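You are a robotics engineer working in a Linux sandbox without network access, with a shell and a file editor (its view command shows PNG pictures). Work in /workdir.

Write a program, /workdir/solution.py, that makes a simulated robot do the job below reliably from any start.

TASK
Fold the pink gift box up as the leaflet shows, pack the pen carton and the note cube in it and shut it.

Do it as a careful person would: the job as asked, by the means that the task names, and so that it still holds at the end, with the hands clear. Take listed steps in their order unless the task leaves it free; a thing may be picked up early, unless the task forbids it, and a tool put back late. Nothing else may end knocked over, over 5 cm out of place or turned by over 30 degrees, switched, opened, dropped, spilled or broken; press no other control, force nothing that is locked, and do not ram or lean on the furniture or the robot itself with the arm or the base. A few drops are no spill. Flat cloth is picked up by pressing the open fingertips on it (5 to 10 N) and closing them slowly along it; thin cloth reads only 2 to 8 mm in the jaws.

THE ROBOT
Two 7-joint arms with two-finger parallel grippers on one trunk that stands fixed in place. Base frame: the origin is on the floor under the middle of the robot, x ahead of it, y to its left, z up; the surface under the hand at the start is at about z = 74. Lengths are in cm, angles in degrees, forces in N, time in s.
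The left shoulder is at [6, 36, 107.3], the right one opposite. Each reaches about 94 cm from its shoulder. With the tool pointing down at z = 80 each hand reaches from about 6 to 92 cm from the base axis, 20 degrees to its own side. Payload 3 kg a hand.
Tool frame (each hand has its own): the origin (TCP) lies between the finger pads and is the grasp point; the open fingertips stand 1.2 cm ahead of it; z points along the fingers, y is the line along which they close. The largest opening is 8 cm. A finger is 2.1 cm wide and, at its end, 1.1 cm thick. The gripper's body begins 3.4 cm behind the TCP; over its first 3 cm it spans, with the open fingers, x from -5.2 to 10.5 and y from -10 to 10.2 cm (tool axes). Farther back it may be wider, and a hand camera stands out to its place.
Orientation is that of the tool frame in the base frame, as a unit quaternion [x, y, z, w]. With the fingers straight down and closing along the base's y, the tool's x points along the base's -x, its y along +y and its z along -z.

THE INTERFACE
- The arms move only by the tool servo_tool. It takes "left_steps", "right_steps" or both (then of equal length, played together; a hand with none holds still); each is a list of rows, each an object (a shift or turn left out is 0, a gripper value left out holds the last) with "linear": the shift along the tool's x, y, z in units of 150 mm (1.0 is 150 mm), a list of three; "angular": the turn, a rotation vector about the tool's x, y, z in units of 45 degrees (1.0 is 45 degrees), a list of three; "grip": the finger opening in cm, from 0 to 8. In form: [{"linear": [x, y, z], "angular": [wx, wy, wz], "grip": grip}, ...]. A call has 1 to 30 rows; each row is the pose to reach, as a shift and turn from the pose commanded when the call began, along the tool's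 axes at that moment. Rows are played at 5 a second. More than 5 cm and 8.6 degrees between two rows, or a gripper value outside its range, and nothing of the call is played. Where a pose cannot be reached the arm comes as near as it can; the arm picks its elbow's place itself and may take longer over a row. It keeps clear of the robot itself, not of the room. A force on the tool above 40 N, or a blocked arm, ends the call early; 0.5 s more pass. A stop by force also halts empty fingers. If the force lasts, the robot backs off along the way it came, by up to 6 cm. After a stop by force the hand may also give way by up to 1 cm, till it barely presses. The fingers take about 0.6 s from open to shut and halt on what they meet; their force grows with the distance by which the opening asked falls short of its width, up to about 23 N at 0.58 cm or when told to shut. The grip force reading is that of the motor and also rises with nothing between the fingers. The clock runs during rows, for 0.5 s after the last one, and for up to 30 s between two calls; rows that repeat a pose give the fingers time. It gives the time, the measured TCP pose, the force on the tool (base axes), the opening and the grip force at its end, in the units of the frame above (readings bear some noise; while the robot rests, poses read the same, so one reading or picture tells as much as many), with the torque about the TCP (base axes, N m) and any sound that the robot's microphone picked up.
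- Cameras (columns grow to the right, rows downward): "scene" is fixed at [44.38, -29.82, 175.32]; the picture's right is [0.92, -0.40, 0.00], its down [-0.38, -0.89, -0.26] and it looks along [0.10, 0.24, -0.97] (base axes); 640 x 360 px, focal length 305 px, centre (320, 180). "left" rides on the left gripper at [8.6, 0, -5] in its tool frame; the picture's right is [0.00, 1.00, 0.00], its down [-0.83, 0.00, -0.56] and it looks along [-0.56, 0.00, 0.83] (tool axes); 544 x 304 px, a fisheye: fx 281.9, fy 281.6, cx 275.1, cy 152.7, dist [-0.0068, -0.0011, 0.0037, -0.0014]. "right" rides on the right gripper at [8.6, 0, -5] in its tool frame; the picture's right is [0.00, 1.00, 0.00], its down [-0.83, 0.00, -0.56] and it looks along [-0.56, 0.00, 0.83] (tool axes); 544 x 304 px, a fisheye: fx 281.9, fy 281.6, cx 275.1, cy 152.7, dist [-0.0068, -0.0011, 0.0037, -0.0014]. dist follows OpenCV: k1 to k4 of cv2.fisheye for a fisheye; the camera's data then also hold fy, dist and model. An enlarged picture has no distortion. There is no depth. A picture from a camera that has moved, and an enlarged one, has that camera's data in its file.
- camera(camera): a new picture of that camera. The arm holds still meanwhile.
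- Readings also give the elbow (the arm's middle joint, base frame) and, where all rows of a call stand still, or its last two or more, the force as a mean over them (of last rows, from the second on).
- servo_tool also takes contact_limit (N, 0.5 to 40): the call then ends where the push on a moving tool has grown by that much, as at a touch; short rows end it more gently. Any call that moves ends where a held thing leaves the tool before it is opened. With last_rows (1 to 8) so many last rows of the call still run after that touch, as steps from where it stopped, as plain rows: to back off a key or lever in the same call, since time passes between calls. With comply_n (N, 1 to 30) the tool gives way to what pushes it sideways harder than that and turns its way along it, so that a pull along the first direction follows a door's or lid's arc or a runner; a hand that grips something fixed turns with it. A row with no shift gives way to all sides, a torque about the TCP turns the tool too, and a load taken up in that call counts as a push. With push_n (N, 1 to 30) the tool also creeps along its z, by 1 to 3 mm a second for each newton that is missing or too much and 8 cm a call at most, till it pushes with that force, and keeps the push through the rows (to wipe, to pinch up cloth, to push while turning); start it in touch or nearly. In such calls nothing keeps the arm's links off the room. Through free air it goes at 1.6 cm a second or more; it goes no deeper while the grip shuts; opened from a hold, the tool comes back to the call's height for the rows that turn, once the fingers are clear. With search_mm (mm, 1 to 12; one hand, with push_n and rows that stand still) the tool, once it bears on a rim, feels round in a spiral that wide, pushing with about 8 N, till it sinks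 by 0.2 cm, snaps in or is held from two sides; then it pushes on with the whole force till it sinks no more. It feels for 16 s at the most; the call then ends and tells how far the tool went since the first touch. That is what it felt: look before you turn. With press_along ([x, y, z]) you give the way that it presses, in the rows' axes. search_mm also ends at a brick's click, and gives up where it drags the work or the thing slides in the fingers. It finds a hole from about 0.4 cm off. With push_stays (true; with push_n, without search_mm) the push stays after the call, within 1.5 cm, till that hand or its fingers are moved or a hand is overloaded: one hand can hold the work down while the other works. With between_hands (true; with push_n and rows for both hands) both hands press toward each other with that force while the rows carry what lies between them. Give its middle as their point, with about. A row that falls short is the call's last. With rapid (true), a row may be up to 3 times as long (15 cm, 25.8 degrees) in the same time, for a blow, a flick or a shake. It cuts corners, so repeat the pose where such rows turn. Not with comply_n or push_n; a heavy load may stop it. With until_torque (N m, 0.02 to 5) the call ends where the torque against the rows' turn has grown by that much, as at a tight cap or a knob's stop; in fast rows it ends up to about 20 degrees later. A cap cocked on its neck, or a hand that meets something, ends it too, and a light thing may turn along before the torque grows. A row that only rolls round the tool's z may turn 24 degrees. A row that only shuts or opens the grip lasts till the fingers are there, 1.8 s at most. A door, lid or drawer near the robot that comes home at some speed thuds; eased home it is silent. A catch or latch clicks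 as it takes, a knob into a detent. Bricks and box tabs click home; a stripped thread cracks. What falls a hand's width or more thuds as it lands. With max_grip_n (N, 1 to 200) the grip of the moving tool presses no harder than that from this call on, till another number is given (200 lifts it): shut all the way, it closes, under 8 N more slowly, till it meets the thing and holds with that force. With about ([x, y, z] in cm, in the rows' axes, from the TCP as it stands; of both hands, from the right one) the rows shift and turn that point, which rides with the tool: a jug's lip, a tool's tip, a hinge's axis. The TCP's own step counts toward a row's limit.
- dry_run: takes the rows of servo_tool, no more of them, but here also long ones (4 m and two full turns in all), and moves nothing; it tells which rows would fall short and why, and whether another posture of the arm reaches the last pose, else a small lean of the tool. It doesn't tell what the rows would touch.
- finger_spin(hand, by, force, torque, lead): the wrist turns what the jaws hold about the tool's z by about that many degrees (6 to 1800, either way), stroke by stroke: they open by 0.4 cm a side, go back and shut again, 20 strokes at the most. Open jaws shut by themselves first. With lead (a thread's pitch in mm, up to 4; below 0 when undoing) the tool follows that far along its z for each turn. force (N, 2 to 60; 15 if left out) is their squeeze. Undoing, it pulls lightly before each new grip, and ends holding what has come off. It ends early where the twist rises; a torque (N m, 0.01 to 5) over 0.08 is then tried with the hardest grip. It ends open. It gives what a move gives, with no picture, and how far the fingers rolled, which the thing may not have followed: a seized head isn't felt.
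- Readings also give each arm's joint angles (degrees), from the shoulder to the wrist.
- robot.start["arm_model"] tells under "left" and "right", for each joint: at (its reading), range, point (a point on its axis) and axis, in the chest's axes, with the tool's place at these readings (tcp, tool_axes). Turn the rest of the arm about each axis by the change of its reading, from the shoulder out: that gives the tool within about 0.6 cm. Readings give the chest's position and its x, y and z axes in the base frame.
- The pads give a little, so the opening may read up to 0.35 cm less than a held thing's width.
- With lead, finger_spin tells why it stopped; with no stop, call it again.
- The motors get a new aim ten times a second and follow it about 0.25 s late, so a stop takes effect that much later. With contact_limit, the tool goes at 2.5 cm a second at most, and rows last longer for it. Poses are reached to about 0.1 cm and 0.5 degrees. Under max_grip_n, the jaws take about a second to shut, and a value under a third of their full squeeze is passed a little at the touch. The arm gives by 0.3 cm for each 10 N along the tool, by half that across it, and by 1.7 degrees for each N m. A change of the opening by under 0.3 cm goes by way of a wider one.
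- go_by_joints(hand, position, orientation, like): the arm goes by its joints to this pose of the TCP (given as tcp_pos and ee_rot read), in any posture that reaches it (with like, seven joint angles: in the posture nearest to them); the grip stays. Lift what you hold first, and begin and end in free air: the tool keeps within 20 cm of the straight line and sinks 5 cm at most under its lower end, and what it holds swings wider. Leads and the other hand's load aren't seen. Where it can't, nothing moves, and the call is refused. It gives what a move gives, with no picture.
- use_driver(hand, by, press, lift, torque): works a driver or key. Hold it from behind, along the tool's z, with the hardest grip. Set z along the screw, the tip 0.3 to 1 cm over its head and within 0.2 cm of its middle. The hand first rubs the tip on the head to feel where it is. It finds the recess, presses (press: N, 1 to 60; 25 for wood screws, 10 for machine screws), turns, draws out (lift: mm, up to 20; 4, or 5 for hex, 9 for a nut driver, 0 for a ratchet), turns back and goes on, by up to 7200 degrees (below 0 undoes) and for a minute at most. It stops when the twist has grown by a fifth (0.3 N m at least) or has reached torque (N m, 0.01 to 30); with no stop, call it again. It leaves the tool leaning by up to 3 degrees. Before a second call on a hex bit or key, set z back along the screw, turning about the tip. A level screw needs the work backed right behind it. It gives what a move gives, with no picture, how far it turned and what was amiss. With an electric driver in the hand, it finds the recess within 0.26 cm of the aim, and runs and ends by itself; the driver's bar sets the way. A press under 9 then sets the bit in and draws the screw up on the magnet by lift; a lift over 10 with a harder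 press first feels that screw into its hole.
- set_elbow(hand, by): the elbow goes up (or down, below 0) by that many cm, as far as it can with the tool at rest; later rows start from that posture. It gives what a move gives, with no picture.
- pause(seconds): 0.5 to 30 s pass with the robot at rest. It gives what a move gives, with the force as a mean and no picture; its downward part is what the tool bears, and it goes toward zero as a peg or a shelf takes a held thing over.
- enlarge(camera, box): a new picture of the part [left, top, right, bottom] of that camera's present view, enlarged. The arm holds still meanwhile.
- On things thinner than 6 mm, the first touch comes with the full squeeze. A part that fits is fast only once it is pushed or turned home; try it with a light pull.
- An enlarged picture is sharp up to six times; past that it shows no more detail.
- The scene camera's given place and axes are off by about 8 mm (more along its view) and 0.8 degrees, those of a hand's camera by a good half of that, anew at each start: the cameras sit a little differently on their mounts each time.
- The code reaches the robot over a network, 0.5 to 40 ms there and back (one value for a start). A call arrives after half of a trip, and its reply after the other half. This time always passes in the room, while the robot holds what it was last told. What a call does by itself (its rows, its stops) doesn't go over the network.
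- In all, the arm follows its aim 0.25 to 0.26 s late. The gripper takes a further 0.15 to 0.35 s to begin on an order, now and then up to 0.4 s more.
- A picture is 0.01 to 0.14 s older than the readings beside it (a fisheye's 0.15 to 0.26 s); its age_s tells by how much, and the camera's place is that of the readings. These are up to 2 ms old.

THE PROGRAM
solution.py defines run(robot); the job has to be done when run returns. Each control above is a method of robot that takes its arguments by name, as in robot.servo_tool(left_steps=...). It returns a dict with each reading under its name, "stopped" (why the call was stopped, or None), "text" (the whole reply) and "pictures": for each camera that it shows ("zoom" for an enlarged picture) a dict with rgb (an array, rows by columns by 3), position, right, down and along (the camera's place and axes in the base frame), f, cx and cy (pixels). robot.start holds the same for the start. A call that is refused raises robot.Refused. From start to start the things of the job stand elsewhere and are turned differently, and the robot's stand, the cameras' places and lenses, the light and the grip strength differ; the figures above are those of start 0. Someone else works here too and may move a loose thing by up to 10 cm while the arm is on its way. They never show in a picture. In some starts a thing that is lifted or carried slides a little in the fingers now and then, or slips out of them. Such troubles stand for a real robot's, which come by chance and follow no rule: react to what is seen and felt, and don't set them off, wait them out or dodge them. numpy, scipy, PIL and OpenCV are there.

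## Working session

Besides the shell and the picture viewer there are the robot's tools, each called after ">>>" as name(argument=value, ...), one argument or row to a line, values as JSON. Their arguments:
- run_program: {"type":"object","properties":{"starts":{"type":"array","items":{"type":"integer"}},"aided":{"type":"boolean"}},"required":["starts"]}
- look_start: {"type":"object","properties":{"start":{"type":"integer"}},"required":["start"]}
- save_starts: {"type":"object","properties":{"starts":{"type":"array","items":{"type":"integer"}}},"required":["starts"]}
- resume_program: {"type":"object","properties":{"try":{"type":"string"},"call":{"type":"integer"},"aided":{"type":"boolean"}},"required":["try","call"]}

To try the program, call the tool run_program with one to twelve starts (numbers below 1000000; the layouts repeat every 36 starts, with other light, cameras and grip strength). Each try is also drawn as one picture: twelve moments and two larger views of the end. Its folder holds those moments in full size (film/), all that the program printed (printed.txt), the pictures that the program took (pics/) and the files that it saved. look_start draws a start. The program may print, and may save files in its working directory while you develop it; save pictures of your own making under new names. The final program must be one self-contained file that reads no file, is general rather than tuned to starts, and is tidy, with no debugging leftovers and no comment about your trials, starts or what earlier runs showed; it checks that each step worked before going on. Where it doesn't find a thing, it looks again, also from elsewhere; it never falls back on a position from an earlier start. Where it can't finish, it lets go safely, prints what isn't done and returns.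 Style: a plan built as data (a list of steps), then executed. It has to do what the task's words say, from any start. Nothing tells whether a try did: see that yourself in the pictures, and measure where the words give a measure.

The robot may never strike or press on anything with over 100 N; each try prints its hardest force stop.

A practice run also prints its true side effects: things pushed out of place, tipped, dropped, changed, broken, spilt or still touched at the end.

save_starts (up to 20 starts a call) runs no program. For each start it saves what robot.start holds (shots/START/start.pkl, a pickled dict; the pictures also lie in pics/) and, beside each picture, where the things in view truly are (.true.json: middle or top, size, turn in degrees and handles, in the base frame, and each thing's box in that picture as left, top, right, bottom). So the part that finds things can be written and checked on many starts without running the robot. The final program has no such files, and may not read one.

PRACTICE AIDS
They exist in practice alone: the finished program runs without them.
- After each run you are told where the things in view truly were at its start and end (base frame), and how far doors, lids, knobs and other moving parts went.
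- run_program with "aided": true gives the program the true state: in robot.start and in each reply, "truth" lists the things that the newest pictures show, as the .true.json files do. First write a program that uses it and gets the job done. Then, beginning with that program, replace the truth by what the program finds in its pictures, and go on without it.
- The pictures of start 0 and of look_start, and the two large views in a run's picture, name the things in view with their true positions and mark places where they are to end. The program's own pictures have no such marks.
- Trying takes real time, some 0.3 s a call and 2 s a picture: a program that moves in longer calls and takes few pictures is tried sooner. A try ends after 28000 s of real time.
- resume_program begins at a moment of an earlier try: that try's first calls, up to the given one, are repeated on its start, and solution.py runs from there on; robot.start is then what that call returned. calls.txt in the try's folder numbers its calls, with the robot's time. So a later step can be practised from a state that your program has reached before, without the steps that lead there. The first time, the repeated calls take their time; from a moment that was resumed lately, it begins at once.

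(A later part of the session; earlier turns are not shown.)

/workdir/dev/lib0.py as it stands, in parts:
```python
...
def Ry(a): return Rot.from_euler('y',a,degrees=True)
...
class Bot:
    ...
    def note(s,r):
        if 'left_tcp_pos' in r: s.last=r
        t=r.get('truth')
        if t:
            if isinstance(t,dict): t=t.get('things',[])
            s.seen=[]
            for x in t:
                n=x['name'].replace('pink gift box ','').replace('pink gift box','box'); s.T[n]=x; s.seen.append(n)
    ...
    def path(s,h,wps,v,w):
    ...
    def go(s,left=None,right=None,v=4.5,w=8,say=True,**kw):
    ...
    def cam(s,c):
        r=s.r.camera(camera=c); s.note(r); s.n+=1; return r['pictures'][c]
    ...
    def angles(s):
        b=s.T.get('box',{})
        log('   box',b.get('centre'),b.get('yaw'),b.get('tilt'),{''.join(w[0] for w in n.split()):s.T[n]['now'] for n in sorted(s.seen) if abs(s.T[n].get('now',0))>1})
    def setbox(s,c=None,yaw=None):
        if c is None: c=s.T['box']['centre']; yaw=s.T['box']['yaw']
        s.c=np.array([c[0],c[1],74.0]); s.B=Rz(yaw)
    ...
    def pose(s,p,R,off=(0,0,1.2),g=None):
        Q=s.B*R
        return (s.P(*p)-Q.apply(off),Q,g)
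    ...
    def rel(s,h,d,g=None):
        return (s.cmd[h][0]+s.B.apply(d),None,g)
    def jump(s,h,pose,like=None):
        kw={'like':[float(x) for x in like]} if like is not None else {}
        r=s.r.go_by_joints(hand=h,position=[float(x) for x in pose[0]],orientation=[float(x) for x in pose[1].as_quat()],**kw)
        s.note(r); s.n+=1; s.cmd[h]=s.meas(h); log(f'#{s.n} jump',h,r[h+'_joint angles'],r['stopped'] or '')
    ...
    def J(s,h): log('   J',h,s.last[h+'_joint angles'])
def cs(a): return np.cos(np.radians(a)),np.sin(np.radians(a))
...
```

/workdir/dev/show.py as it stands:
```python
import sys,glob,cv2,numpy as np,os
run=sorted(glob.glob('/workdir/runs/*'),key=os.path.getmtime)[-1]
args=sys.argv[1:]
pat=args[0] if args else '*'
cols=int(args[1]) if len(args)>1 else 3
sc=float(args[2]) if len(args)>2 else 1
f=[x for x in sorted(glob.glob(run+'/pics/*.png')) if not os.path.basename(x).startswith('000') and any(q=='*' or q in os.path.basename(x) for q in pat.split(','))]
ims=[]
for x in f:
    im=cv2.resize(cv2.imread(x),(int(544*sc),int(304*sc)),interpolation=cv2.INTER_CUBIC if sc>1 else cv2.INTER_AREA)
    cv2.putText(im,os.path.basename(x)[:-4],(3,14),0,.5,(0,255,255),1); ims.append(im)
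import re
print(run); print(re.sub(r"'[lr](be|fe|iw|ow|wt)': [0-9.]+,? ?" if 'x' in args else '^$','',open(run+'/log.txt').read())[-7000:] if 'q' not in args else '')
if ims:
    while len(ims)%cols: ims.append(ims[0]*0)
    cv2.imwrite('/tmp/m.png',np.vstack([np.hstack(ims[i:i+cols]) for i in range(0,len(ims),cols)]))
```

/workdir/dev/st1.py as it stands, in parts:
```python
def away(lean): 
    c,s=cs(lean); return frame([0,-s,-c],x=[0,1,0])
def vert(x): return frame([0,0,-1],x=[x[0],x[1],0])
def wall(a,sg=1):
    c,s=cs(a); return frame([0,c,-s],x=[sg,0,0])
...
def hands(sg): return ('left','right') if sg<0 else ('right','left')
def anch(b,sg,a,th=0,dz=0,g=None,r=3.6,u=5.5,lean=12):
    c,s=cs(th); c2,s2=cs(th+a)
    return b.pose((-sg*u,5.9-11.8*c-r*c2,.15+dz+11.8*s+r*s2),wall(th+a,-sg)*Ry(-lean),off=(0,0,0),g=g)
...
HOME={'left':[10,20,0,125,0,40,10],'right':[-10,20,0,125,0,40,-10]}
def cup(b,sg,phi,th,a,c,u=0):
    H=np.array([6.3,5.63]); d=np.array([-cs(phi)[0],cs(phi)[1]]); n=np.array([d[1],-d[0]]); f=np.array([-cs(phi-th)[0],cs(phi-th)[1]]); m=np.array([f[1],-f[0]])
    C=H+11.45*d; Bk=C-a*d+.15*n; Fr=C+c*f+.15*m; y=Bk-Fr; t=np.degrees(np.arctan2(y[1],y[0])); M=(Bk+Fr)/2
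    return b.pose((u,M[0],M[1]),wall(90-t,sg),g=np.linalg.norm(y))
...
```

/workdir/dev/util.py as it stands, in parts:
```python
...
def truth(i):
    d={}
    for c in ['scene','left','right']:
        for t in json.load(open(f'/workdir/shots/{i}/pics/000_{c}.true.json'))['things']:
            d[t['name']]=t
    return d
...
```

```bash
cd /workdir; cat dev/geo.py dev/ik.py dev/util.py; tail -30 solution.py; cat runs/042_start8/log.txt | cut -c1-260 | sed -E "s/'[lr](be|fe|iw|ow|wt)': [0-9.]+,? ?//g" | tail -70
```

```text
import numpy as np,cv2,sys
sys.path.insert(0,'/workdir/dev')
exec(open('/workdir/dev/lib0.py').read()); exec(open('/workdir/dev/st1.py').read())
def hinge(p,ax,a):
    T=np.eye(4); R=Rot.from_rotvec(np.array(ax,float)*np.radians(a)).as_matrix(); T[:3,:3]=R; T[:3,3]=np.array(p)-R@np.array(p); return T
def panels(A):
    g=lambda k:A.get(k,0); I=np.eye(4); I[2,3]=.15; out={}
    rc=lambda u,a,b:[(-u,a),(u,a),(u,b),(-u,b)]
    F=I@hinge((0,-5.9,0),(-1,0,0),g('fw')); B=I@hinge((0,5.9,0),(1,0,0),g('bw')); L=B@hinge((0,11.4,0),(1,0,0),g('l')); T=L@hinge((0,22.85,0),(1,0,0),g('tf'))
    out['floor']=(I,rc(9.83,-5.9,5.9)); out['fw']=(F,rc(9.49,-11.4,-5.9)); out['bw']=(B,rc(9.49,5.9,11.4)); out['l']=(L,rc(8.7,11.4,22.85))
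    out['tf']=(T,[(-8.2,22.85),(8.2,22.85),(8.2,26.5),(7,27.75),(-7,27.75),(-8.2,26.5)])
    for n,s in (('l',-1),('r',1)):
        ax=(0,-s,0); m=lambda P,t=1:[(s*u,t*v) for u,v in P]
        ear=[(9.49,6.15),(14.9,6.15),(14.8,9.7),(12.4,11.1),(9.49,11.2)]
        out[n+'fe']=(F@hinge((s*9.49,0,0),ax,g(n+'fe')),m(ear,-1)); out[n+'be']=(B@hinge((s*9.49,0,0),ax,g(n+'be')),m(ear))
        out[n+'lw']=(L@hinge((s*8.7,0,0),ax,g(n+'lw')),m([(8.7,11.7),(10.3,12.5),(11.7,14),(13.1,16.5),(13.2,20.6),(8.7,22.3)]))
        O=I@hinge((s*9.83,0,0),ax,g(n+'ow')); W=O@hinge((s*15.33,0,0),ax,g(n+'wt')); N=W@hinge((s*16,0,0),ax,g(n+'iw'))
        out[n+'ow']=(O,m([(9.83,-5.9),(15.33,-5.9),(15.33,5.9),(9.83,5.9)])); out[n+'wt']=(W,m([(15.33,-5.9),(16,-5.6),(16,5.6),(15.33,5.9)]))
        out[n+'iw']=(N,m([(16,-5.6),(21.5,-5.3),(21.5,5.3),(16,5.6)]))
    return out
def blk(x,y,z,st=.6):
    ax=[np.linspace(a,b,max(2,int(np.ceil(abs(b-a)/st))+1)) for a,b in (x,y,z)]
    G=np.stack(np.meshgrid(*ax,indexing='ij'),-1); k=np.zeros(G.shape[:3],bool); k[[0,-1]]=1; k[:,[0,-1]]=1; k[:,:,[0,-1]]=1
    return G[k]
def hand(g):
    H={}
    tip=blk((-1.05,1.05),(g/2,g/2+1.1),(-.6,1.2),.3); arm=blk((-1.05,1.05),(0,1.2),(-3.4,-.6),.3); arm[:,1]+=g/2+np.clip((-.6-arm[:,2])*.95,0,1.4)
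    H['tip']=np.vstack([tip,tip*[1,-1,1]]); H['finger']=np.vstack([arm,arm*[1,-1,1]])
    H['body']=blk((-1.9,1.9),(-10.1,10.1),(-10.5,-3.4)); H['black']=blk((-5.2,-2.7),(-1.7,1.7),(-8,-4.4))
    H['cam']=np.vstack([Ry(-34).apply(blk((-1.5,1.5),(-1.5,1.5),(-1.5,1.5)))+[9.3,0,-6.5],np.linspace((3,0,-9.3),(8.4,0,-7.2),10)])
    a,z=np.meshgrid(np.linspace(0,6.28,36),np.linspace(-28,-11,18)); H['wrist']=np.vstack([np.stack([4.4*np.cos(a),4.4*np.sin(a),z],-1).reshape(-1,3),Rz(-135).apply(blk((3,9),(-2,2),(-14.5,-11)))])
    return H
def pdist(P,T,poly):
    Q=(P-T[:3,3])@T[:3,:3]; V=np.array(poly,float); E=np.roll(V,-1,0)-V
    d=Q[:,None,:2]-V; t=np.clip((d*E).sum(-1)/(E*E).sum(-1),0,1); e=np.linalg.norm(d-t[...,None]*E,axis=-1).min(1)
    c=E[:,0]*d[...,1]-E[:,1]*d[...,0]; e[(c>=0).all(1)|(c<=0).all(1)]=0
    return np.hypot(e,Q[:,2])-.15
def place(p,R,g,off=(0,0,1.2)):
    return {k:R.apply(P-np.array(off))+np.array(p) for k,P in hand(g).items()}
def clear(p,R,g,A,off=(0,0,1.2),lim=1.0,other=None):
    H=place(p,R,g,off); out=[]
    for k,P in H.items():
        if P[:,2].min()<lim and k not in('tip',): out.append(f'{k}/table {P[:,2].min():.1f}')
        for n,(T,poly) in panels(A).items():
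            d=pdist(P,T,poly).min()
            if d<(lim if k not in ('tip','finger') else .25): out.append(f'{k}/{n} {d:.1f}')
    if other:
        from scipy.spatial import cKDTree
        out.append('hands %.1f'%cKDTree(np.vstack(list(other.values()))).query(np.vstack(list(H.values())))[0].min())
    return ', '.join(out)
def draw(A,hands,name='/tmp/m.png',s=12):
    ims=[]
    for ax in ((0,1),(0,2),(1,2)):
        im=np.full((480,600,3),255,np.uint8); o=np.array([300,300 if ax[1]==1 else 420])
        px=lambda P:(P[:,ax]*[s,-s]+o).astype(np.int32)
        for H,c in zip(hands,((200,100,0),(0,150,0),(0,0,0))):
            for P in H.values():
                for q in px(P): cv2.circle(im,tuple(map(int,q)),0,c,-1)
        for T,poly in panels(A).values():
            P=np.c_[np.array(poly),np.zeros(len(poly))]@T[:3,:3].T+T[:3,3]; cv2.polylines(im,[px(P)],True,(120,0,220),1)
        ims.append(im)
    cv2.imwrite(name,np.hstack(ims))
import numpy as np,pickle
from scipy.spatial.transform import Rotation as Rot
from scipy.optimize import least_squares
S=pickle.load(open('/workdir/shots/0/start.pkl','rb'))
M=S['arm_model']; CH=np.array([0,0,107.3])
def rod(a,t):
    K=np.array([[0,-a[2],a[1]],[a[2],0,-a[0]],[-a[1],a[0],0]]); return np.eye(3)+np.sin(t)*K+(1-np.cos(t))*K@K
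def fk(h,q):
    m=M[h]; R=np.eye(3); t=np.zeros(3); pts=[]; ax=[]
    for i in range(7):
        a=np.array(m['axis'][i]); a=a/np.linalg.norm(a); p=np.array(m['point'][i])
        pts.append(R@p+t+CH); ax.append(R@a)
        r=rod(a,np.radians(q[i]-m['at'][i])); t=R@(p-r@p)+t; R=R@r
    return R@np.array(m['tcp'])+t+CH,R@np.array(m['tool_axes']).T,np.array(pts),np.array(ax)
def step(h,q,p,R,n=30,null=.3):
    rg=np.array(M[h]['range'],float); mid=rg.mean(1); half=(rg[:,1]-rg[:,0])/2; q=np.array(q,float)
    for k in range(n):
        P,Q,pts,ax=fk(h,q)
        e=np.r_[(p-P)/30,Rot.from_matrix(R@Q.T).as_rotvec()]
        J=np.vstack([np.cross(ax,P-pts).T/30,ax.T]); Jp=J.T@np.linalg.inv(J@J.T+1e-3*np.eye(6))
        x=(q-mid)/half; g=-x**7*null
        dq=Jp@e+(np.eye(7)-np.linalg.pinv(J)@J)@g
        q=np.clip(q+np.degrees(np.clip(dq,-.2,.2)),rg[:,0]+2,rg[:,1]-2)
    P,Q,pts,ax=fk(h,q)
    return q,np.linalg.norm(P-p),np.degrees(Rot.from_matrix(R@Q.T).magnitude()),pts
def follow(h,poses,q=None):
    q=M[h]['at'] if q is None else q; out=[]
    for p,R in poses:
        P,Q,_,_=fk(h,q); rv=Rot.from_matrix(Q.T@R.as_matrix()).as_rotvec()
        for k in range(1,9): q,e,a,pts=step(h,q,P+(p-P)*k/8,Q@Rot.from_rotvec(rv*k/8).as_matrix(),4 if k<8 else 15)
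        out.append((q,e,a,pts))
    return out
import cv2,numpy as np,pickle,json
def project(p,P):
    d=np.asarray(P,float)-np.asarray(p['position'])
    x=d@np.asarray(p['right']);y=d@np.asarray(p['down']);z=d@np.asarray(p['along'])
    if p.get('model')=='fisheye':
        r=np.hypot(x,y)+1e-9; th=np.arctan2(r,z);k=p['dist']
        td=th*(1+k[0]*th**2+k[1]*th**4+k[2]*th**6+k[3]*th**8)
        return np.stack([p['cx']+p['f']*td*x/r,p['cy']+p['fy']*td*y/r],-1),th<1.3
    zz=np.maximum(z,1e-3)
    return np.stack([p['cx']+p['f']*x/zz,p['cy']+p['f']*y/zz],-1),z>0
def rect(p,P):
    uv,ok=project(p,P)
    uv[~ok]=-100
    return cv2.remap(p['rgb'],(uv[...,0]-.5).astype('f4'),(uv[...,1]-.5).astype('f4'),cv2.INTER_CUBIC)
def truth(i):
    d={}
    for c in ['scene','left','right']:
        for t in json.load(open(f'/workdir/shots/{i}/pics/000_{c}.true.json'))['things']:
            d[t['name']]=t
    return d
def start(i): return pickle.load(open(f'/workdir/shots/{i}/start.pkl','rb'))
def loadpic(path):
    p=json.load(open(path.replace('.png','.json')))
    p['rgb']=cv2.imread(path)[:,:,::-1].copy()
    return p
    H=np.array([6.3,5.63]); d=np.array([-cs(phi)[0],cs(phi)[1]]); n=np.array([d[1],-d[0]]); f=np.array([-cs(phi-th)[0],cs(phi-th)[1]]); m=np.array([f[1],-f[0]])
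    C=H+11.45*d; Bk=C-a*d+.15*n; Fr=C+c*f+.15*m; y=Bk-Fr; t=np.degrees(np.arctan2(y[1],y[0])); M=(Bk+Fr)/2
    return b.pose((u,M[0],M[1]),wall(90-t,sg),g=np.linalg.norm(y))
def close(b,sg=-1):
    W,A=hands(sg); p=cup(b,sg,86,100,1.2,3.3); p=(p[0]+b.B.apply([0,.3,0]),p[1],p[2]+.6)
    b.go(**{W:[b.pose((0,0,27),wall(80,sg)),(p[0]+[0,0,6],p[1],p[2])]}); b.J(W)
    b.go(**{W:[(p[0]+[0,0,2],p[1]),(None,)]},v=1); b.angles()
    b.go(**{W:[p,(None,)]},v=.7); b.angles()
    for seg in (((84,100,1.3,3.3),(76,100,1.6,3.3),(68,100,1.9,3.3)),((60,100,2.2,3.3),(50,102,3,3.2),(40,104,4,3)),((33,106,4.7,2.9),(27,106,5.3,2.8)),((22,106,5.7,2.8),(17,102,6,2.8))):
        b.go(**{W:[cup(b,sg,*x) for x in seg]+[(None,)]},v=1); b.angles()
    b.cam('scene')
    def press(phi,r=6.3): c,s=cs(phi); return b.pose((0,6.3-r*c-4,5.78+r*s),wall(90,sg),g=8)
    b.go(**{W:[press(16),(None,),(None,)]},v=1); b.angles()
    b.go(**{W:[press(-6)]},v=.3,contact_limit=8); b.angles()
    b.note(b.r.pause(seconds=10)); b.angles()
    b.go(**{W:[b.rel(W,(0,0,10))]},v=1); b.cam(W); b.angles()
    b.note(b.r.pause(seconds=10)); b.cam(W); b.angles()
def run(robot):
    b=Bot(robot); b.setbox([43.4,9.8,0],-91); sg=-1; W,A=hands(sg); S=side(sg,35)
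    def back(a,g=None,u=6.9,dv=0):
        H=np.array([0,6.3,5.63]); return b.pose(H+Rx(-a).apply(np.array([sg*u,6.3+dv,13])-H),Rx(-a)*S,g=g)
    b.go(left=[back(a) for a in range(5,56,5)]+[(None,)]*3); b.J(W); b.angles()
    b.go(left=[back(a) for a in (48,41,34)]+[back(34,5,dv=-1.3)]*4+[back(34,u=17,dv=-1.3)],v=2); b.cam('left'); b.angles()
    b.go(left=[b.pose((-28,6,20),side(-1,70)),b.pose((-30,4,22),D)]); b.jump('left',b.pose((-32,4,22),D),HOME['left'])
    p=b.B.inv().apply(b.cmd['right'][0]-b.c); R=b.B.inv()*b.cmd['right'][1]
    b.setbox([54,2,0],-90); b.go(right=[b.pose(p+[0,0,.2],R,off=(0,0,0))],v=1.5)
    b.go(right=[b.rel('right',(0,0,0),g=4)]*4+[b.rel('right',(.5,-.3,7)),b.pose((6,-13,16),vert((1,0))),b.pose((30,-8,20),D)],v=3); b.jump('right',b.pose((32,0,22),D),HOME['right']); b.cam('scene'); b.angles(); b.setbox()
    pack(b); b.setbox()
    flapfold(b)
    close(b)
#8 jump right [-2.6, -3.0, 9.6, 138.1, 0.9, 44.9, 6.2] 
   box [53.8, 2.1, 74.1] -90.0 0 {'rlw': 96.8, }
#11 l tip=[-25.77  12.55   0.53] e=0.28 F=[ 0.4 -0.3  0. ] g=4.05
#12 l tip=[-25.98  12.61  11.81] e=0.42 F=[ 0.5  0.4 -1.3] g=4.05
weight [-0.4, 0.0, -0.5]
   J left [-2.0, 26.6, 9.8, 114.1, -7.3, 40.1, -119.3]
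#13 l tip=[-0.02 -6.98 12.77] e=0.23 F=[-0.4 -0.4 -1.2] g=4.05
   J left [19.4, 15.6, 19.8, 130.9, -9.2, 35.3, -43.7]
#14 l tip=[-0.01 -0.43  7.13] e=0.37 F=[ 0.   0.8 -0.4] g=4.05
   J left [29.6, 26.6, 4.4, 126.5, -38.1, 17.5, -21.2]
#15 l tip=[-0.07  0.37  3.73] e=0.00 F=[0.4 0.4 0.4] g=4.05 TOUCH
   box [53.8, 2.1, 74.1] -90.0 0 {'bw': 84.4, 'fw': 88.1, 'llw': 101.8, 'l': -22.0, 'rlw': 96.8, }
{'name': 'pen carton', 'centre': [54.1, 2.1, 78.0], 'size': [15.0, 4.2, 1.7], 'yaw': -90.0, 'tilt': 16, 'foot_top_z': [76.6, 79.5]}
#17 l tip=[-0.16 -7.1  13.91] e=0.21 F=[ 0.3  0.1 -0.5] g=4.94
   box [53.8, 2.1, 74.1] -90.0 0 {'bw': 84.4, 'fw': 88.1, 'llw': 101.8, 'l': -22.0, 'rlw': 96.8, }
{'name': 'pen carton', 'centre': [54.3, 2.1, 75.1], 'size': [15.0, 4.2, 1.7], 'yaw': -90.0, 'tilt': 0, 'foot_top_z': [74.3, 76.0]}
#19 l tip=[ 0.09 -3.8   1.52] e=0.23 F=[-1.2  0.4  4.3] g=5.95
#20 l tip=[-0.09  0.15  1.26] e=0.14 F=[ 1.  -0.6  2.7] g=5.95 heard: click, click
   box [56.3, 2.2, 74.1] -89.0 0 {'bw': 84.4, 'fw': 88.1, 'l': -21.9, }
#21 l tip=[-26.13  -8.18  16.  ] e=0.22 F=[ 0.4 -0.2  0.5] g=5.95
   box [56.2, 2.1, 74.1] -89.0 0 {'fw': 88.1, 'llw': 101.8, 'rlw': 96.8, }
{'name': 'pen carton', 'centre': [57.0, 2.2, 75.1], 'size': [15.0, 4.2, 1.7], 'yaw': -90.0, 'tilt': 0, 'foot_top_z': [74.3, 76.0]}
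#24 r tip=[ 32.68 -13.46   1.06] e=0.15 F=[ 0.8 -0.2 -0.6] g=5.03
#25 r tip=[ 32.64 -13.77  11.99] e=0.18 F=[0.3 0.3 0. ] g=5.03
weight [-0.8, -0.3, 0.0]
#26 r tip=[-0.12 -1.55  5.49] e=0.56 F=[1.3 0.5 7.5] g=5.06
#27 r tip=[-0.13 -1.69  1.91] e=0.63 F=[ 0.7 -4.2 11.2] g=5.05
   box [54.7, 2.2, 74.1] -90.0 0 {'bw': 84.3, 'fw': 87.9, 'l': -22.2, }
#28 r tip=[25.97 -8.06 16.1 ] e=0.12 F=[-0.6  0.6  0. ] g=6.51
   box [54.7, 2.2, 74.1] -90.0 0 {'fw': 87.9, 'llw': 101.7, 'rlw': 96.8, }
{'name': 'note cube', 'centre': [51.6, 2.2, 75.5], 'size': [5.1, 5.1, 2.4], 'yaw': 91.0, 'tilt': 0, 'foot_top_z': [74.3, 76.7]}
#30 jump left [8.1, 1.3, 4.6, 122.9, -0.2, 56.1, 12.7] 
#31 l tip=[ 0.14 12.94 16.73] e=0.19 F=[-1.  -0.6  0.5] g=6.96
   J left [20.0, 44.1, 10.6, 74.3, -1.9, 72.3, -61.0]
   box [54.7, 2.2, 74.1] -90.0 0 {'bw': 84.3, 'llw': 101.7, 'l': -22.2, 'rlw': 96.8, }
#32 l tip=[ 0.16 12.9  16.74] e=0.21 F=[ 1.  -0.8  2.7] g=0.25
   box [55.0, 2.2, 74.3] -90.0 1 {'bw': 84.3, 'llw': 101.7, 'l': -22.8, 'rlw': 96.8, 'tf': 17.6}
#34 l tip=[ 0.06  5.74 18.21] e=0.15 F=[0.4 0.1 0.2] g=0.25
   box [57.6, 2.4, 74.3] -90.0 2 {'bw': 84.3, 'fw': 87.9, 'llw': 101.7, 'l': 17.5, 'rlw': 96.8, 'tf': 20.2}
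#35 l tip=[ 0.06  5.45 17.88] e=0.13 F=[-0.  -1.3  1.1] g=0.25
   box [61.4, 2.4, 75.0] -90.0 8 {'bw': 84.3, 'fw': 87.9, 'llw': 101.7, 'l': 28.3, 'rlw': 96.8, 'tf': 24.4}
#36 l tip=[ 0.03  5.23 17.55] e=0.10 F=[ 1.5 -1.  -0.6] g=0.25
   box [63.8, 2.4, 75.6] -90.0 14 {'bw': 84.6, 'fw': 87.9, 'llw': 101.7, 'l': 32.5, 'rlw': 96.8, 'tf': 26.4}
#37 l tip=[ 0.01  5.13 17.38] e=0.16 F=[ 0.2 -0.3  1.2] g=0.25
   box [67.0, 2.6, 76.7] -89.0 26 {'bw': 84.7, 'fw': 87.9, 'llw': 101.7, 'l': 33.6, 'rlw': 96.8, 'tf': 25.3}
   J left [70.6, 26.6, -29.2, 127.1, -126.0, 51.3, 75.1]
#38 l tip=[-0.08  0.07 23.47] e=0.08 F=[-0.6  0.6  0. ] g=4.06
   box [65.7, 2.6, 74.1] -89.0 0 {'bw': 85.9, 'fw': 87.9, 'llw': 101.7, 'l': 7.8, 'rlw': 96.8, 'tf': 6.5}
#40 l tip=[ 0.19  4.29 22.21] e=0.20 F=[ 0.   0.4 -0.1] g=4.06
   J left [48.3, 24.9, -19.5, 99.0, 13.9, 65.4, -66.8]
#41 l tip=[ 0.13  4.33 18.19] e=0.15 F=[-0.7  0.5  0.7] g=4.06
   box [65.7, 2.6, 74.1] -89.0 0 {'bw': 85.9, 'fw': 87.9, 'llw': 101.7, 'l': 7.8, 'rlw': 96.8, 'tf': 6.5}
#42 l tip=[ 0.12  4.25 16.16] e=0.13 F=[-0.3 -0.7 -0.8] g=4.06
   box [65.7, 2.6, 74.1] -89.0 0 {'bw': 85.9, 'fw': 87.9, 'llw': 101.7, 'l': 7.8, 'rlw': 96.8, 'tf': 6.5}
#43 l tip=[ 0.09  0.96 14.6 ] e=0.10 F=[ 0.2 -0.8  0.5] g=3.65
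   box [65.7, 2.6, 74.1] -89.0 0 {'bw': 85.9, 'fw': 87.9, 'llw': 101.7, 'l': 7.8, 'rlw': 96.8, 'tf': 6.5}
#44 l tip=[ 0.09 -1.45 10.42] e=0.18 F=[0.6 0.6 0.1] g=4.64
   box [65.7, 2.6, 74.1] -89.0 0 {'bw': 85.9, 'fw': 87.9, 'llw': 101.7, 'l': 7.8, 'rlw': 96.8, 'tf': 6.5}
#45 l tip=[-0.05 -1.68  8.37] e=0.17 F=[-0.1  0.1  0.5] g=5.47
   box [65.7, 2.6, 74.1] -89.0 0 {'bw': 85.9, 'fw': 87.9, 'llw': 101.7, 'l': 7.8, 'rlw': 96.8, }
#46 l tip=[-0.01 -1.78  6.71] e=0.18 F=[-0.5 -0.3 -0.2] g=6.25
   box [65.7, 2.6, 74.1] -89.0 0 {'bw': 85.9, 'fw': 87.9, 'llw': 101.7, 'l': 7.8, 'rlw': 96.8, }
#48 l tip=[ 0.09 -3.63  7.56] e=0.15 F=[-0.  -0.5  1.1] g=8.0
   box [65.7, 2.6, 74.1] -89.0 0 {'bw': 85.9, 'fw': 87.9, 'llw': 101.7, 'l': 7.8, 'rlw': 96.8, }
#49 l tip=[-0.01 -3.88  5.12] e=0.08 F=[-0.  -0.7  0.4] g=8.0
   box [65.7, 2.6, 74.1] -89.0 0 {'bw': 85.9, 'fw': 87.9, 'llw': 101.7, 'l': 7.8, 'rlw': 96.8, }
   box [65.7, 2.6, 74.1] -89.0 0 {'bw': 85.9, 'fw': 87.9, 'llw': 101.7, 'l': 7.8, 'rlw': 96.8, }
#50 l tip=[ 0.06 -3.92 15.16] e=0.08 F=[-0.1 -1.   0.1] g=8.0
   box [65.7, 2.6, 74.1] -89.0 0 {'fw': 87.9, 'llw': 101.7, 'l': 7.8, 'rlw': 96.8, 'tf': 6.5}
   box [65.7, 2.6, 74.1] -89.0 0 {'fw': 87.9, 'llw': 101.7, 'l': 7.8, 'rlw': 96.8, 'tf': 6.5}
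```

```bash
cd /workdir; tail -50 runs/042_start8/calls.txt | cut -c1-120; ls runs/042_start8 runs/042_start8/pics
```

```text
149 370.5 s go_by_joints
150 370.5 s camera
151 375.1 s servo_tool
152 377.1 s servo_tool
153 378.4 s servo_tool
154 380.4 s pause
155 384.2 s servo_tool
156 385.5 s servo_tool
157 388.0 s servo_tool
158 388.0 s camera
159 391.6 s servo_tool
160 391.6 s camera
161 396.6 s servo_tool
162 399.1 s servo_tool
163 402.5 s servo_tool
164 402.5 s camera
165 404.4 s servo_tool
166 406.6 s servo_tool
167 407.9 s servo_tool
168 410.0 s pause
169 413.7 s servo_tool
170 415.7 s servo_tool
171 420.2 s servo_tool
172 420.2 s camera
173 421.9 s go_by_joints
174 426.1 s servo_tool
175 428.6 s servo_tool
176 428.6 s camera
177 430.6 s servo_tool
178 432.0 s servo_tool
179 433.1 s servo_tool
180 434.5 s servo_tool
181 438.0 s pause
182 440.7 s servo_tool
183 440.8 s camera
184 443.0 s servo_tool
185 444.6 s servo_tool
186 445.9 s servo_tool
187 447.7 s servo_tool
188 449.6 s servo_tool
189 450.9 s servo_tool
190 452.1 s servo_tool
191 452.1 s camera
192 453.5 s servo_tool
193 455.8 s servo_tool
194 466.4 s pause
195 468.9 s servo_tool
196 468.9 s camera
197 479.5 s pause
198 479.5 s camera
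runs/042_start8:
calls.txt
film
film.png
log.txt
pics
printed.txt
solution.py

runs/042_start8/pics:
191_left.json
191_left.png
198_scene.json
198_scene.png
206_scene.json
206_scene.png
208_left.json
208_left.png
212_scene.json
212_scene.png
220_scene.json
220_scene.png
224_left.json
224_left.png
231_left.json
231_left.png
240_scene.json
240_scene.png
245_left.json
245_left.png
248_left.json
248_left.png
```

View /workdir/start0/pics/000_scene.png

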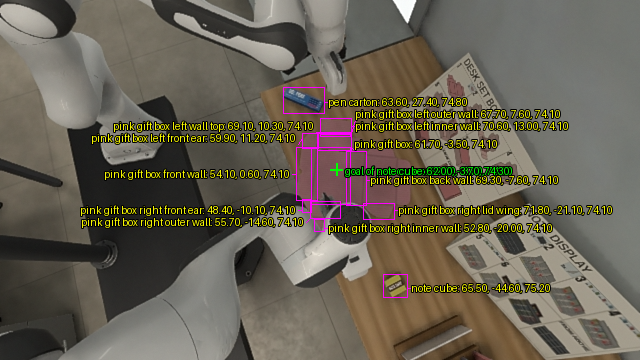

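```bash
cd /workdir; python3 - <<'E'
import json
d=json.load(open('shots/0/pics/000_scene.true.json'))
for k,v in d.items():
    if k!='things': print(k,str(v)[:600])
for t in d['things']:
    if any(w in t['name'] for w in ('lid','flap','goal','cube','pen')) or t['name']=='pink gift box': print(t)
    else: print(t['name'])
E
cat runs/042_start8/printed.txt | tail -20 | cut -c1-400
```

```text
time_s 0.0
{'name': 'pink gift box', 'centre': [61.7, -3.5, 74.1], 'size': [19.6, 11.8, 0.3], 'yaw': -118.0, 'tilt': 0, 'foot_top_z': [74.0, 74.3], 'box': [311, 147, 350, 204]}
{'name': 'pen carton', 'centre': [63.6, 27.4, 74.8], 'size': [15.0, 4.2, 1.7], 'yaw': -48.0, 'tilt': 0, 'foot_top_z': [74.0, 75.7], 'box': [283, 87, 324, 113]}
pink gift box inside
{'name': 'note cube', 'centre': [65.5, -44.6, 75.2], 'size': [5.1, 5.1, 2.4], 'yaw': 3.0, 'tilt': 0, 'foot_top_z': [74.0, 76.4], 'box': [383, 274, 407, 297]}
pink gift box right inner wall
pink gift box right wall top
pink gift box right outer wall
pink gift box right back ear
pink gift box right front ear
{'name': 'pink gift box right lid wing', 'centre': [71.8, -21.1, 74.1], 'handles': [[72.1, -23.3, 74.1]], 'moves': 'turns', 'axis': [-0.88, 0.47, 0.0], 'pivot': [72.5, -19.2, 74.1], 'now': 0.0, 'shut_open': [90.0, 0.0], 'box': [363, 203, 394, 219]}
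pink gift box left inner wall
pink gift box left wall top
pink gift box back wall
pink gift box left front ear
pink gift box left outer wall
pink gift box front wall
```

```bash
cd /workdir; python3 - <<'E'
import sys; sys.path.insert(0,'dev')
from util import *
seen={}
for i in range(36):
    for k,t in truth(i).items(): seen.setdefault(k,t)
for k,t in seen.items():
    print({a:b for a,b in t.items() if a not in('box','centre','pivot','axis','handles')})
E
```

```text
{'name': 'pink gift box', 'size': [19.6, 11.8, 0.3], 'yaw': -118.0, 'tilt': 0, 'foot_top_z': [74.0, 74.3]}
{'name': 'pen carton', 'size': [15.0, 4.2, 1.7], 'yaw': -48.0, 'tilt': 0, 'foot_top_z': [74.0, 75.7]}
{'name': 'pink gift box inside', 'top': [62.0, -3.7, 74.3], 'size': [15.2, 9.1], 'yaw': -118.0}
{'name': 'note cube', 'size': [5.1, 5.1, 2.4], 'yaw': 3.0, 'tilt': 0, 'foot_top_z': [74.0, 76.4]}
{'name': 'pink gift box right inner wall', 'moves': 'turns', 'now': 0.0, 'shut_open': [90.0, 0.0]}
{'name': 'pink gift box right wall top', 'moves': 'turns', 'now': 0.0, 'shut_open': [90.0, 0.0]}
{'name': 'pink gift box right outer wall', 'moves': 'turns', 'now': -0.0, 'shut_open': [90.0, 0.0]}
{'name': 'pink gift box right back ear', 'moves': 'turns', 'now': 0.0, 'shut_open': [90.0, 0.0]}
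{'name': 'pink gift box right front ear', 'moves': 'turns', 'now': -0.0, 'shut_open': [90.0, 0.0]}
{'name': 'pink gift box right lid wing', 'moves': 'turns', 'now': 0.0, 'shut_open': [90.0, 0.0]}
{'name': 'pink gift box left inner wall', 'moves': 'turns', 'now': 0.0, 'shut_open': [90.0, 0.0]}
{'name': 'pink gift box left wall top', 'moves': 'turns', 'now': 0.0, 'shut_open': [90.0, 0.0]}
{'name': 'pink gift box back wall', 'moves': 'turns', 'now': -0.0, 'shut_open': [90.0, 0.0]}
{'name': 'pink gift box left front ear', 'moves': 'turns', 'now': -0.0, 'shut_open': [90.0, 0.0]}
{'name': 'pink gift box left outer wall', 'moves': 'turns', 'now': -0.0, 'shut_open': [90.0, 0.0]}
{'name': 'pink gift box front wall', 'moves': 'turns', 'now': 0.0, 'shut_open': [90.0, 0.0]}
{'name': 'pink gift box tuck flap', 'moves': 'turns', 'now': -0.0, 'shut_open': [90.0, 0.0]}
{'name': 'pink gift box lid', 'moves': 'turns', 'now': -0.0, 'shut_open': [90.0, 0.0]}
{'name': 'pink gift box left lid wing', 'moves': 'turns', 'now': 0.0, 'shut_open': [90.0, 0.0]}
{'name': 'pink gift box left back ear', 'moves': 'turns', 'now': 0.0, 'shut_open': [90.0, 0.0]}
{'name': 'header sign', 'size': [20.0, 0.4, 8.5], 'yaw': 0.0, 'tilt': 0, 'foot_top_z': [74.6, 83.1]}
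{'name': 'hook ticket', 'size': [5.4, 0.3, 5.0], 'yaw': -90.0, 'tilt': 3, 'foot_top_z': [74.5, 79.5]}
{'name': 'crayon box', 'size': [5.4, 1.8, 11.4], 'yaw': -84.0, 'tilt': 0, 'foot_top_z': [74.0, 85.4]}
{'name': 'leaflet', 'size': [42.0, 19.3, 26.5], 'yaw': -74.0, 'tilt': 0, 'foot_top_z': [74.0, 100.5]}
```

```bash
cd /workdir
cat >> dev/st1.py <<'E'
def fgrip(b,sg,lam,t,r=1.4,g=None,u=4,lean=12):
    c,s=cs(lam); ct,st=cs(t); Hv=np.interp(lam,(80,90),(6.42,5.95))
    return b.pose((sg*u,Hv+11.45*c-r*st,5.63+11.45*s+r*ct),wall(90-t,sg)*Ry(-lean),g=g)
def flap2(b,sg=-1):
    W,A=hands(sg); f=lambda *a,**k: fgrip(b,sg,*a,**k); an=lambda **k: anch(b,sg,88,u=2.5,lean=15,**k)
    b.jump(A,b.pose((-sg*26,-8,22),D),HOME[A])
    b.go(**{A:[b.pose((-sg*12,-14,18),vert((-sg,0)),g=3),an(r=9),an(r=4.5)]},v=3); b.go(**{A:[an(r=4.5,g=0)]*5+[an(r=4.5,dz=-.4)]*2})
    b.jump(W,b.pose((sg*24,4,28),D),HOME[W]); b.go(**{W:[b.pose((sg*16,10,28),vert((sg,0)),g=7),f(60,-14,r=8,g=7),f(60,-14)]}); b.J(W)
    b.go(**{W:[f(60,-14,g=0)]*6}); b.cam('scene'); b.angles()
    for seg in (((55,-10),(50,-5),(45,0)),((40,6),(35,12),(30,18)),((26,24),(22,30),(20,35))):
        b.go(**{W:[f(*x) for x in seg]+[(None,)]}); b.angles()
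    b.J(W); b.note(b.r.pause(seconds=2)); b.cam('scene')
    b.go(**{W:[f(35,30),f(50,25),f(65,25),f(78,35),f(78,35),f(58,25),f(58,25,g=5),(None,),(None,),f(58,25,r=9)]},v=2); b.cam(W); b.angles()
E
cat dev/st1.py - <<'E' | dev/mk.sh
def run(robot):
    b=Bot(robot); b.cam('scene'); b.setbox([54.7,2.2,0],-90); sg=-1; W,A=hands(sg)
    flap2(b)
    p=cup(b,sg,112,100,1.2,3.3,u=-4)
    b.go(left=[b.pose((-4,10,27),wall(100,sg)),(p[0]+b.B.apply([0,3.5,5]),p[1],p[2]+.8)]); b.J(W)
    b.go(left=[(p[0]+b.B.apply([0,1.5,2]),p[1]),(None,)],v=1); b.angles()
    b.go(left=[p,(None,)],v=.7); b.angles()
    for seg in (((112,105,1.8,3.3),(112,115,2.5,3.2)),((112,130,3,3.1),(112,145,3,3)),((112,160,3,3),(112,172,3,3))):
        b.go(left=[cup(b,sg,*x,u=-4) for x in seg]+[(None,)],v=1); b.angles()
    b.go(left=[(None,None,0)]*5); b.angles(); b.cam('scene')
E
```

```text
(no output)
```

>>> resume_program(
  try="042_start8",
  call=172,
  aided=true,
)

```text
start 8: the program ran to its end; ended at 454 s after 16 calls; force stops 0; side effects: desk set front is still touched; picture: runs/043_start8/film.png
truly, at the start (base frame, cm): pink gift box middle [44.5, 6.1, 74.1], turned -93.0 degrees; pen carton middle [66.5, 27.7, 74.8], turned -132.0 degrees; pink gift box inside top [44.9, 6.1, 74.3], turned -93.0 degrees; note cube middle [40.2, -30.6, 75.2], turned 105.0 degrees; pink gift box right back ear middle [52.4, -6.4, 74.1], turned to 0.0 degrees (shut 90.0, open 0.0); pink gift box right inner wall middle [43.6, -12.6, 74.1], turned to 0.0 degrees (shut 90.0, open 0.0); pink gift box right lid wing middle [61.3, -5.5, 74.1], turned to 0.0 degrees (shut 90.0, open 0.0); pink gift box right wall top middle [43.7, -9.6, 74.1], turned to 0.0 degrees (shut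 90.0, open 0.0); pink gift box right outer wall middle [43.9, -6.5, 74.1], turned to -0.0 degrees (shut 90.0, open 0.0); pink gift box left inner wall middle [45.5, 24.8, 74.1], turned to 0.0 degrees (shut 90.0, open 0.0); pink gift box left back ear middle [53.6, 17.8, 74.1], turned to 0.0 degrees (shut 90.0, open 0.0); pink gift box left wall top middle [45.3, 21.8, 74.1], turned to 0.0 degrees (shut 90.0, open 0.0); pink gift box back wall middle [53.2, 5.7, 74.1], turned to -0.0 degrees (shut 90.0, open 0.0); pink gift box left lid wing middle [62.3, 15.9, 74.1], turned to 0.0 degrees (shut 90.0, open 0.0); pink gift box left outer wall middle [45.2, 18.7, 74.1], turned to -0.0 degrees (shut 90.0, open 0.0); pink gift box lid middle [61.7, 5.3, 74.1], turned to -0.0 degrees (shut 90.0, open 0.0)
truly, at the end (base frame, cm): pink gift box middle [54.6, 2.2, 74.1], turned -90.0 degrees; pen carton middle [55.5, 2.3, 75.1], turned -89.0 degrees; pink gift box inside top [55.0, 2.2, 74.3], turned -90.0 degrees; note cube middle [51.6, 2.4, 76.5], turned 91.0 degrees; pink gift box front wall middle [48.6, 2.2, 76.9], turned to 87.6 degrees (shut 90.0, open 0.0); pink gift box tuck flap middle [66.3, 2.2, 91.5], turned to 55.1 degrees (shut 90.0, open 0.0); pink gift box right front ear middle [51.3, -7.3, 76.9], turned to 89.5 degrees (shut 90.0, open 0.0); pink gift box right inner wall middle [54.7, -7.0, 77.1], turned to 98.6 degrees (shut 90.0, open 0.0); pink gift box right wall top middle [54.7, -7.3, 79.7], turned to 80.6 degrees (shut 90.0, open 0.0); pink gift box right outer wall middle [54.7, -7.7, 76.9], turned to 89.5 degrees (shut 90.0, open 0.0); pink gift box right back ear middle [58.3, -7.3, 77.0], turned to 89.5 degrees (shut 90.0, open 0.0); pink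 gift box back wall middle [60.9, 2.2, 76.9], turned to 83.7 degrees (shut 90.0, open 0.0); pink gift box left lid wing middle [62.6, 10.5, 85.7], turned to 101.8 degrees (shut 90.0, open 0.0); pink gift box lid middle [64.2, 2.2, 84.5], turned to -25.8 degrees (shut 90.0, open 0.0); pink gift box left inner wall middle [54.6, 11.3, 77.0], turned to 96.9 degrees (shut 90.0, open 0.0); pink gift box left wall top middle [54.6, 11.7, 79.7], turned to 82.2 degrees (shut 90.0, open 0.0)
truly, parts that move: pink gift box right back ear turns from 90 (shut) to 0 (open) degrees: 0 at the start, 0 to 89.7 on the way, 89.5 at the end; pink gift box right inner wall turns from 90 (shut) to 0 (open) degrees: 0 at the start, 0 to 101.2 on the way, 98.6 at the end; pink gift box right lid wing turns from 90 (shut) to 0 (open) degrees: 0 at the start, 0 to 96.8 on the way, 96.8 at the end; pink gift box right wall top turns from 90 (shut) to 0 (open) degrees: 0 at the start, 0 to 80.6 on the way, 80.6 at the end; pink gift box right outer wall turns from 90 (shut) to 0 (open) degrees: -0 at the start, -0 to 89.6 on the way, 89.5 at the end; pink gift box left inner wall turns from 90 (shut) to 0 (open) degrees: 0 at the start, 0 to 98.2 on the way, 96.9 at the end; pink gift box left back ear turns from 90 (shut) to 0 (open) degrees: 0 at the start, 0 to 89.5 on the way, 89.5 at the end; pink gift box left wall top turns from 90 (shut) to 0 (open) degrees: 0 at the start, 0 to 82.2 on the way, 82.2 at the end
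```

```bash
cd /workdir; python3 dev/show.py '*' 2 1 x; cat runs/043_start8/calls.txt | tail -18
```

```text
/workdir/runs/043_start8
#2 jump right [19.0, -12.6, -2.4, 148.9, -0.6, 43.6, 17.2] 
#3 r tip=[ 2.2  -6.16  3.47] e=0.14 F=[-0.2 -0.3  0.5] g=3.05
#4 r tip=[ 2.21 -6.15  3.46] e=0.40 F=[ 0.5 -0.9  5.7] g=0.29
#5 jump left [7.7, 0.6, 2.8, 123.9, 0.1, 55.7, 10.5] 
#6 l tip=[-3.91 12.32 17.02] e=0.22 F=[-0.4  0.1  0.3] g=6.93
   J left [11.9, 37.5, 12.7, 86.8, 9.3, 64.6, -70.4]
#7 l tip=[-4.   12.28 17.01] e=0.22 F=[ 0.3 -1.6  0.7] g=0.23
   box [54.7, 2.2, 74.1] -90.0 0 {'bw': 83.7, 'fw': 88.0, 'llw': 101.7, 'l': -22.0, 'tf': 13.6}
#9 l tip=[-4.03 14.42 15.29] e=0.19 F=[-0.3 -2.1  2.3] g=0.23
   box [54.7, 2.2, 74.1] -90.0 0 {'bw': 83.6, 'fw': 88.0, 'llw': 101.7, 'l': -37.1, 'tf': 43.0}
#10 l tip=[-4.05 15.88 12.9 ] e=0.22 F=[ 1.2 -0.5  2.4] g=0.23
   box [54.7, 2.2, 74.1] -90.0 0 {'bw': 83.6, 'fw': 87.9, 'llw': 101.7, 'l': -52.2, 'tf': 76.6}
#11 l tip=[-4.1  16.2  11.53] e=0.88 F=[-1.4 -2.7 15.6] g=0.23
   box [54.7, 2.2, 74.1] -90.0 0 {'bw': 83.5, 'fw': 87.8, 'llw': 102.5, 'l': -59.1, 'tf': 98.1}
   J left [30.4, 36.8, -6.6, 113.5, -4.6, -4.8, -62.3]
#13 l tip=[-4.14  8.59 23.42] e=0.18 F=[0.4 1.4 0.5] g=5.03
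   box [54.7, 2.2, 74.1] -90.0 0 {'bw': 83.7, 'fw': 87.6, 'llw': 101.8, 'tf': 55.1}
#15 l tip=[-3.92 12.16 21.49] e=0.00 F=[-1.3 -0.3 -0.1] g=4.32 left hand out of reach, approached as far as the arm can: row 9 (row 9: the arm is stretched; short by 0.4 cm 

171 421.6 s servo_tool
172 421.7 s camera
173 421.8 s camera
174 423.2 s go_by_joints
175 427.8 s servo_tool
176 430.1 s servo_tool
177 431.8 s go_by_joints
178 435.7 s servo_tool
179 438.5 s servo_tool
180 438.5 s camera
181 439.9 s servo_tool
182 441.2 s servo_tool
183 442.5 s servo_tool
184 445.1 s pause
185 445.1 s camera
186 451.1 s servo_tool
187 451.1 s camera
188 453.8 s servo_tool
```

View /tmp/m.png

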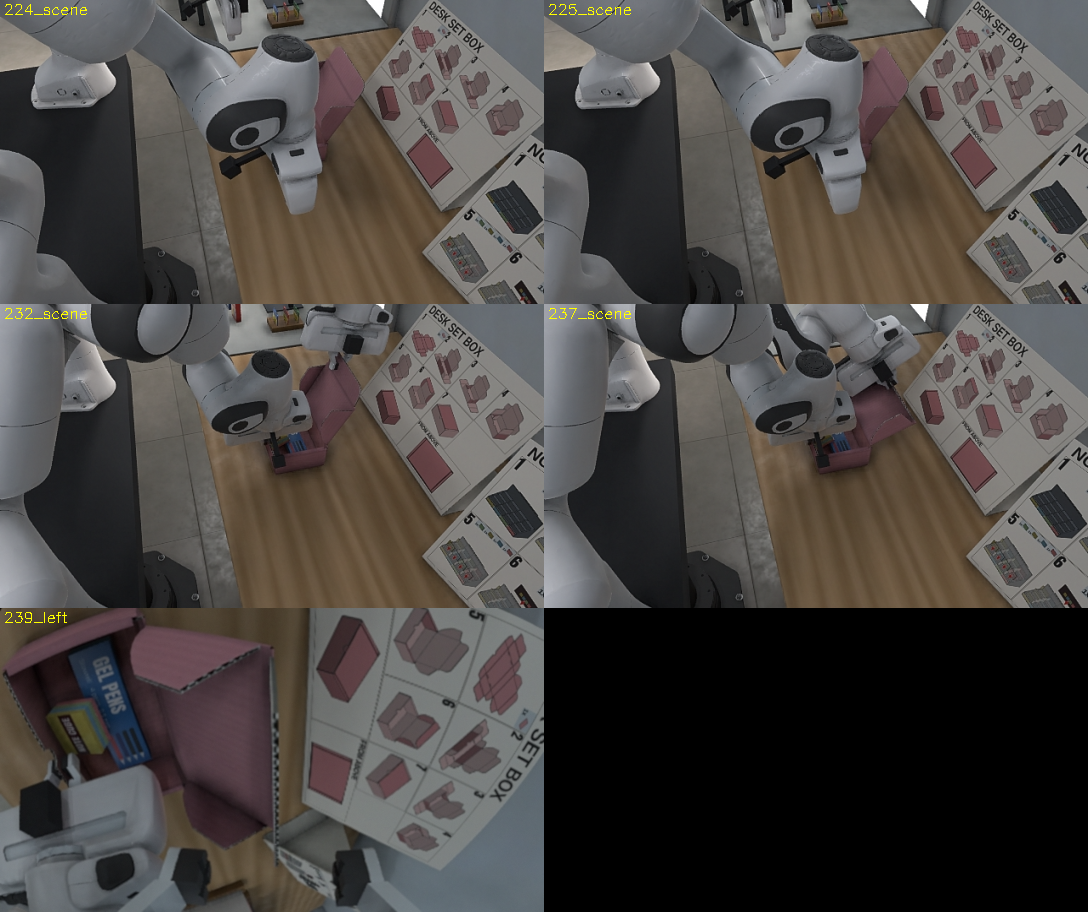

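```bash
cd /workdir; cat dev/st1.py - <<'E' | dev/mk.sh
def run(robot):
    b=Bot(robot); b.setbox([45,2.2,0],-90); sg=-1; W,A=hands(sg); an=lambda **k: anch(b,sg,88,u=2.5,lean=15,**k)
    b.go(right=[an(r=4.5,dz=0),an(r=4.5,dz=-.4)],left=[b.pose((-14,14,30),wall(100,sg),g=4.4)],v=2)
    def bk(phi,t,g,a=.6,u=-3):
        c,s=cs(phi); H=np.array([np.interp(phi,(95,115),(6,6.45)),5.63]); B=H+(11.45-a)*np.array([-c,s])+.15*np.array([s,c]); ct,st=cs(t)
        M=B-g/2*np.array([ct,st]); return b.pose((u,M[0],M[1]),wall(90-t,sg),g=g)
    p=bk(128,-45,5.5,-.5)
    b.go(left=[(p[0]+b.B.apply([0,4,4]),p[1],5.5)]); b.J(W)
    for seg in (((128,-45,5.5,-.5),(120,-45,5.5,0)),((110,-45,5.5,.3),(100,-45,5.3,.6)),((90,-45,5,.8),(88,-40,4.6,1)),((88,-30,4.2,1.2),(88,-20,3.8,1.2)),((88,-12,3.6,1.2),(88,-7,3.5,1.2))):
        b.go(left=[bk(*x) for x in seg]+[(None,)],v=1); b.angles()
    b.cam('scene')
    b.go(right=[an(r=4.5,g=3)]*4+[an(r=8),b.pose((16,-12,14),vert((1,0))),b.pose((30,-4,16),vert((1,0)))],v=3); b.angles()
    for seg in (((84,100,1.3,3.3),(76,100,1.6,3.3)),((68,100,1.9,3.3),(62,100,2.2,3.3))):
        b.go(left=[cup(b,sg,*x,u=-1) for x in seg]+[(None,)],v=1); b.angles()
    b.cam('scene'); b.setbox()
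    b.go(right=[b.pose((28,12,12),vert((1,1)),g=6),b.pose((22,14,6),away(30)),b.pose((0,11,4),away(30))],v=3); b.J(A)
    b.go(right=[b.pose((0,7.1,4),away(30)),(None,)],v=1); b.angles(); b.cam('scene')
    for seg in (((56,101,2.6,3.3),(50,102,3,3.2)),((45,103,3.5,3.1),(40,104,4,3)),((33,106,4.7,2.9),(27,106,5.3,2.8)),((22,106,5.7,2.8),(17,102,6,2.8))):
        b.go(left=[cup(b,sg,*x) for x in seg]+[(None,)],v=1); b.angles()
    b.cam('scene'); b.cam('left')
    def press(phi,r=6.3): c,s=cs(phi); return b.pose((0,6.3-r*c-4,5.78+r*s),wall(90,sg),g=8)
    b.go(**{W:[press(16),(None,),(None,)]},v=1); b.angles()
    b.go(**{W:[press(-6)]},v=.3,contact_limit=8); b.angles()
    b.note(b.r.pause(seconds=5)); b.angles()
    b.go(**{W:[b.rel(W,(0,0,10))]},v=1); b.cam(W); b.angles()
    b.note(b.r.pause(seconds=5)); b.cam(W); b.angles()
E
```

```text
(no output)
```

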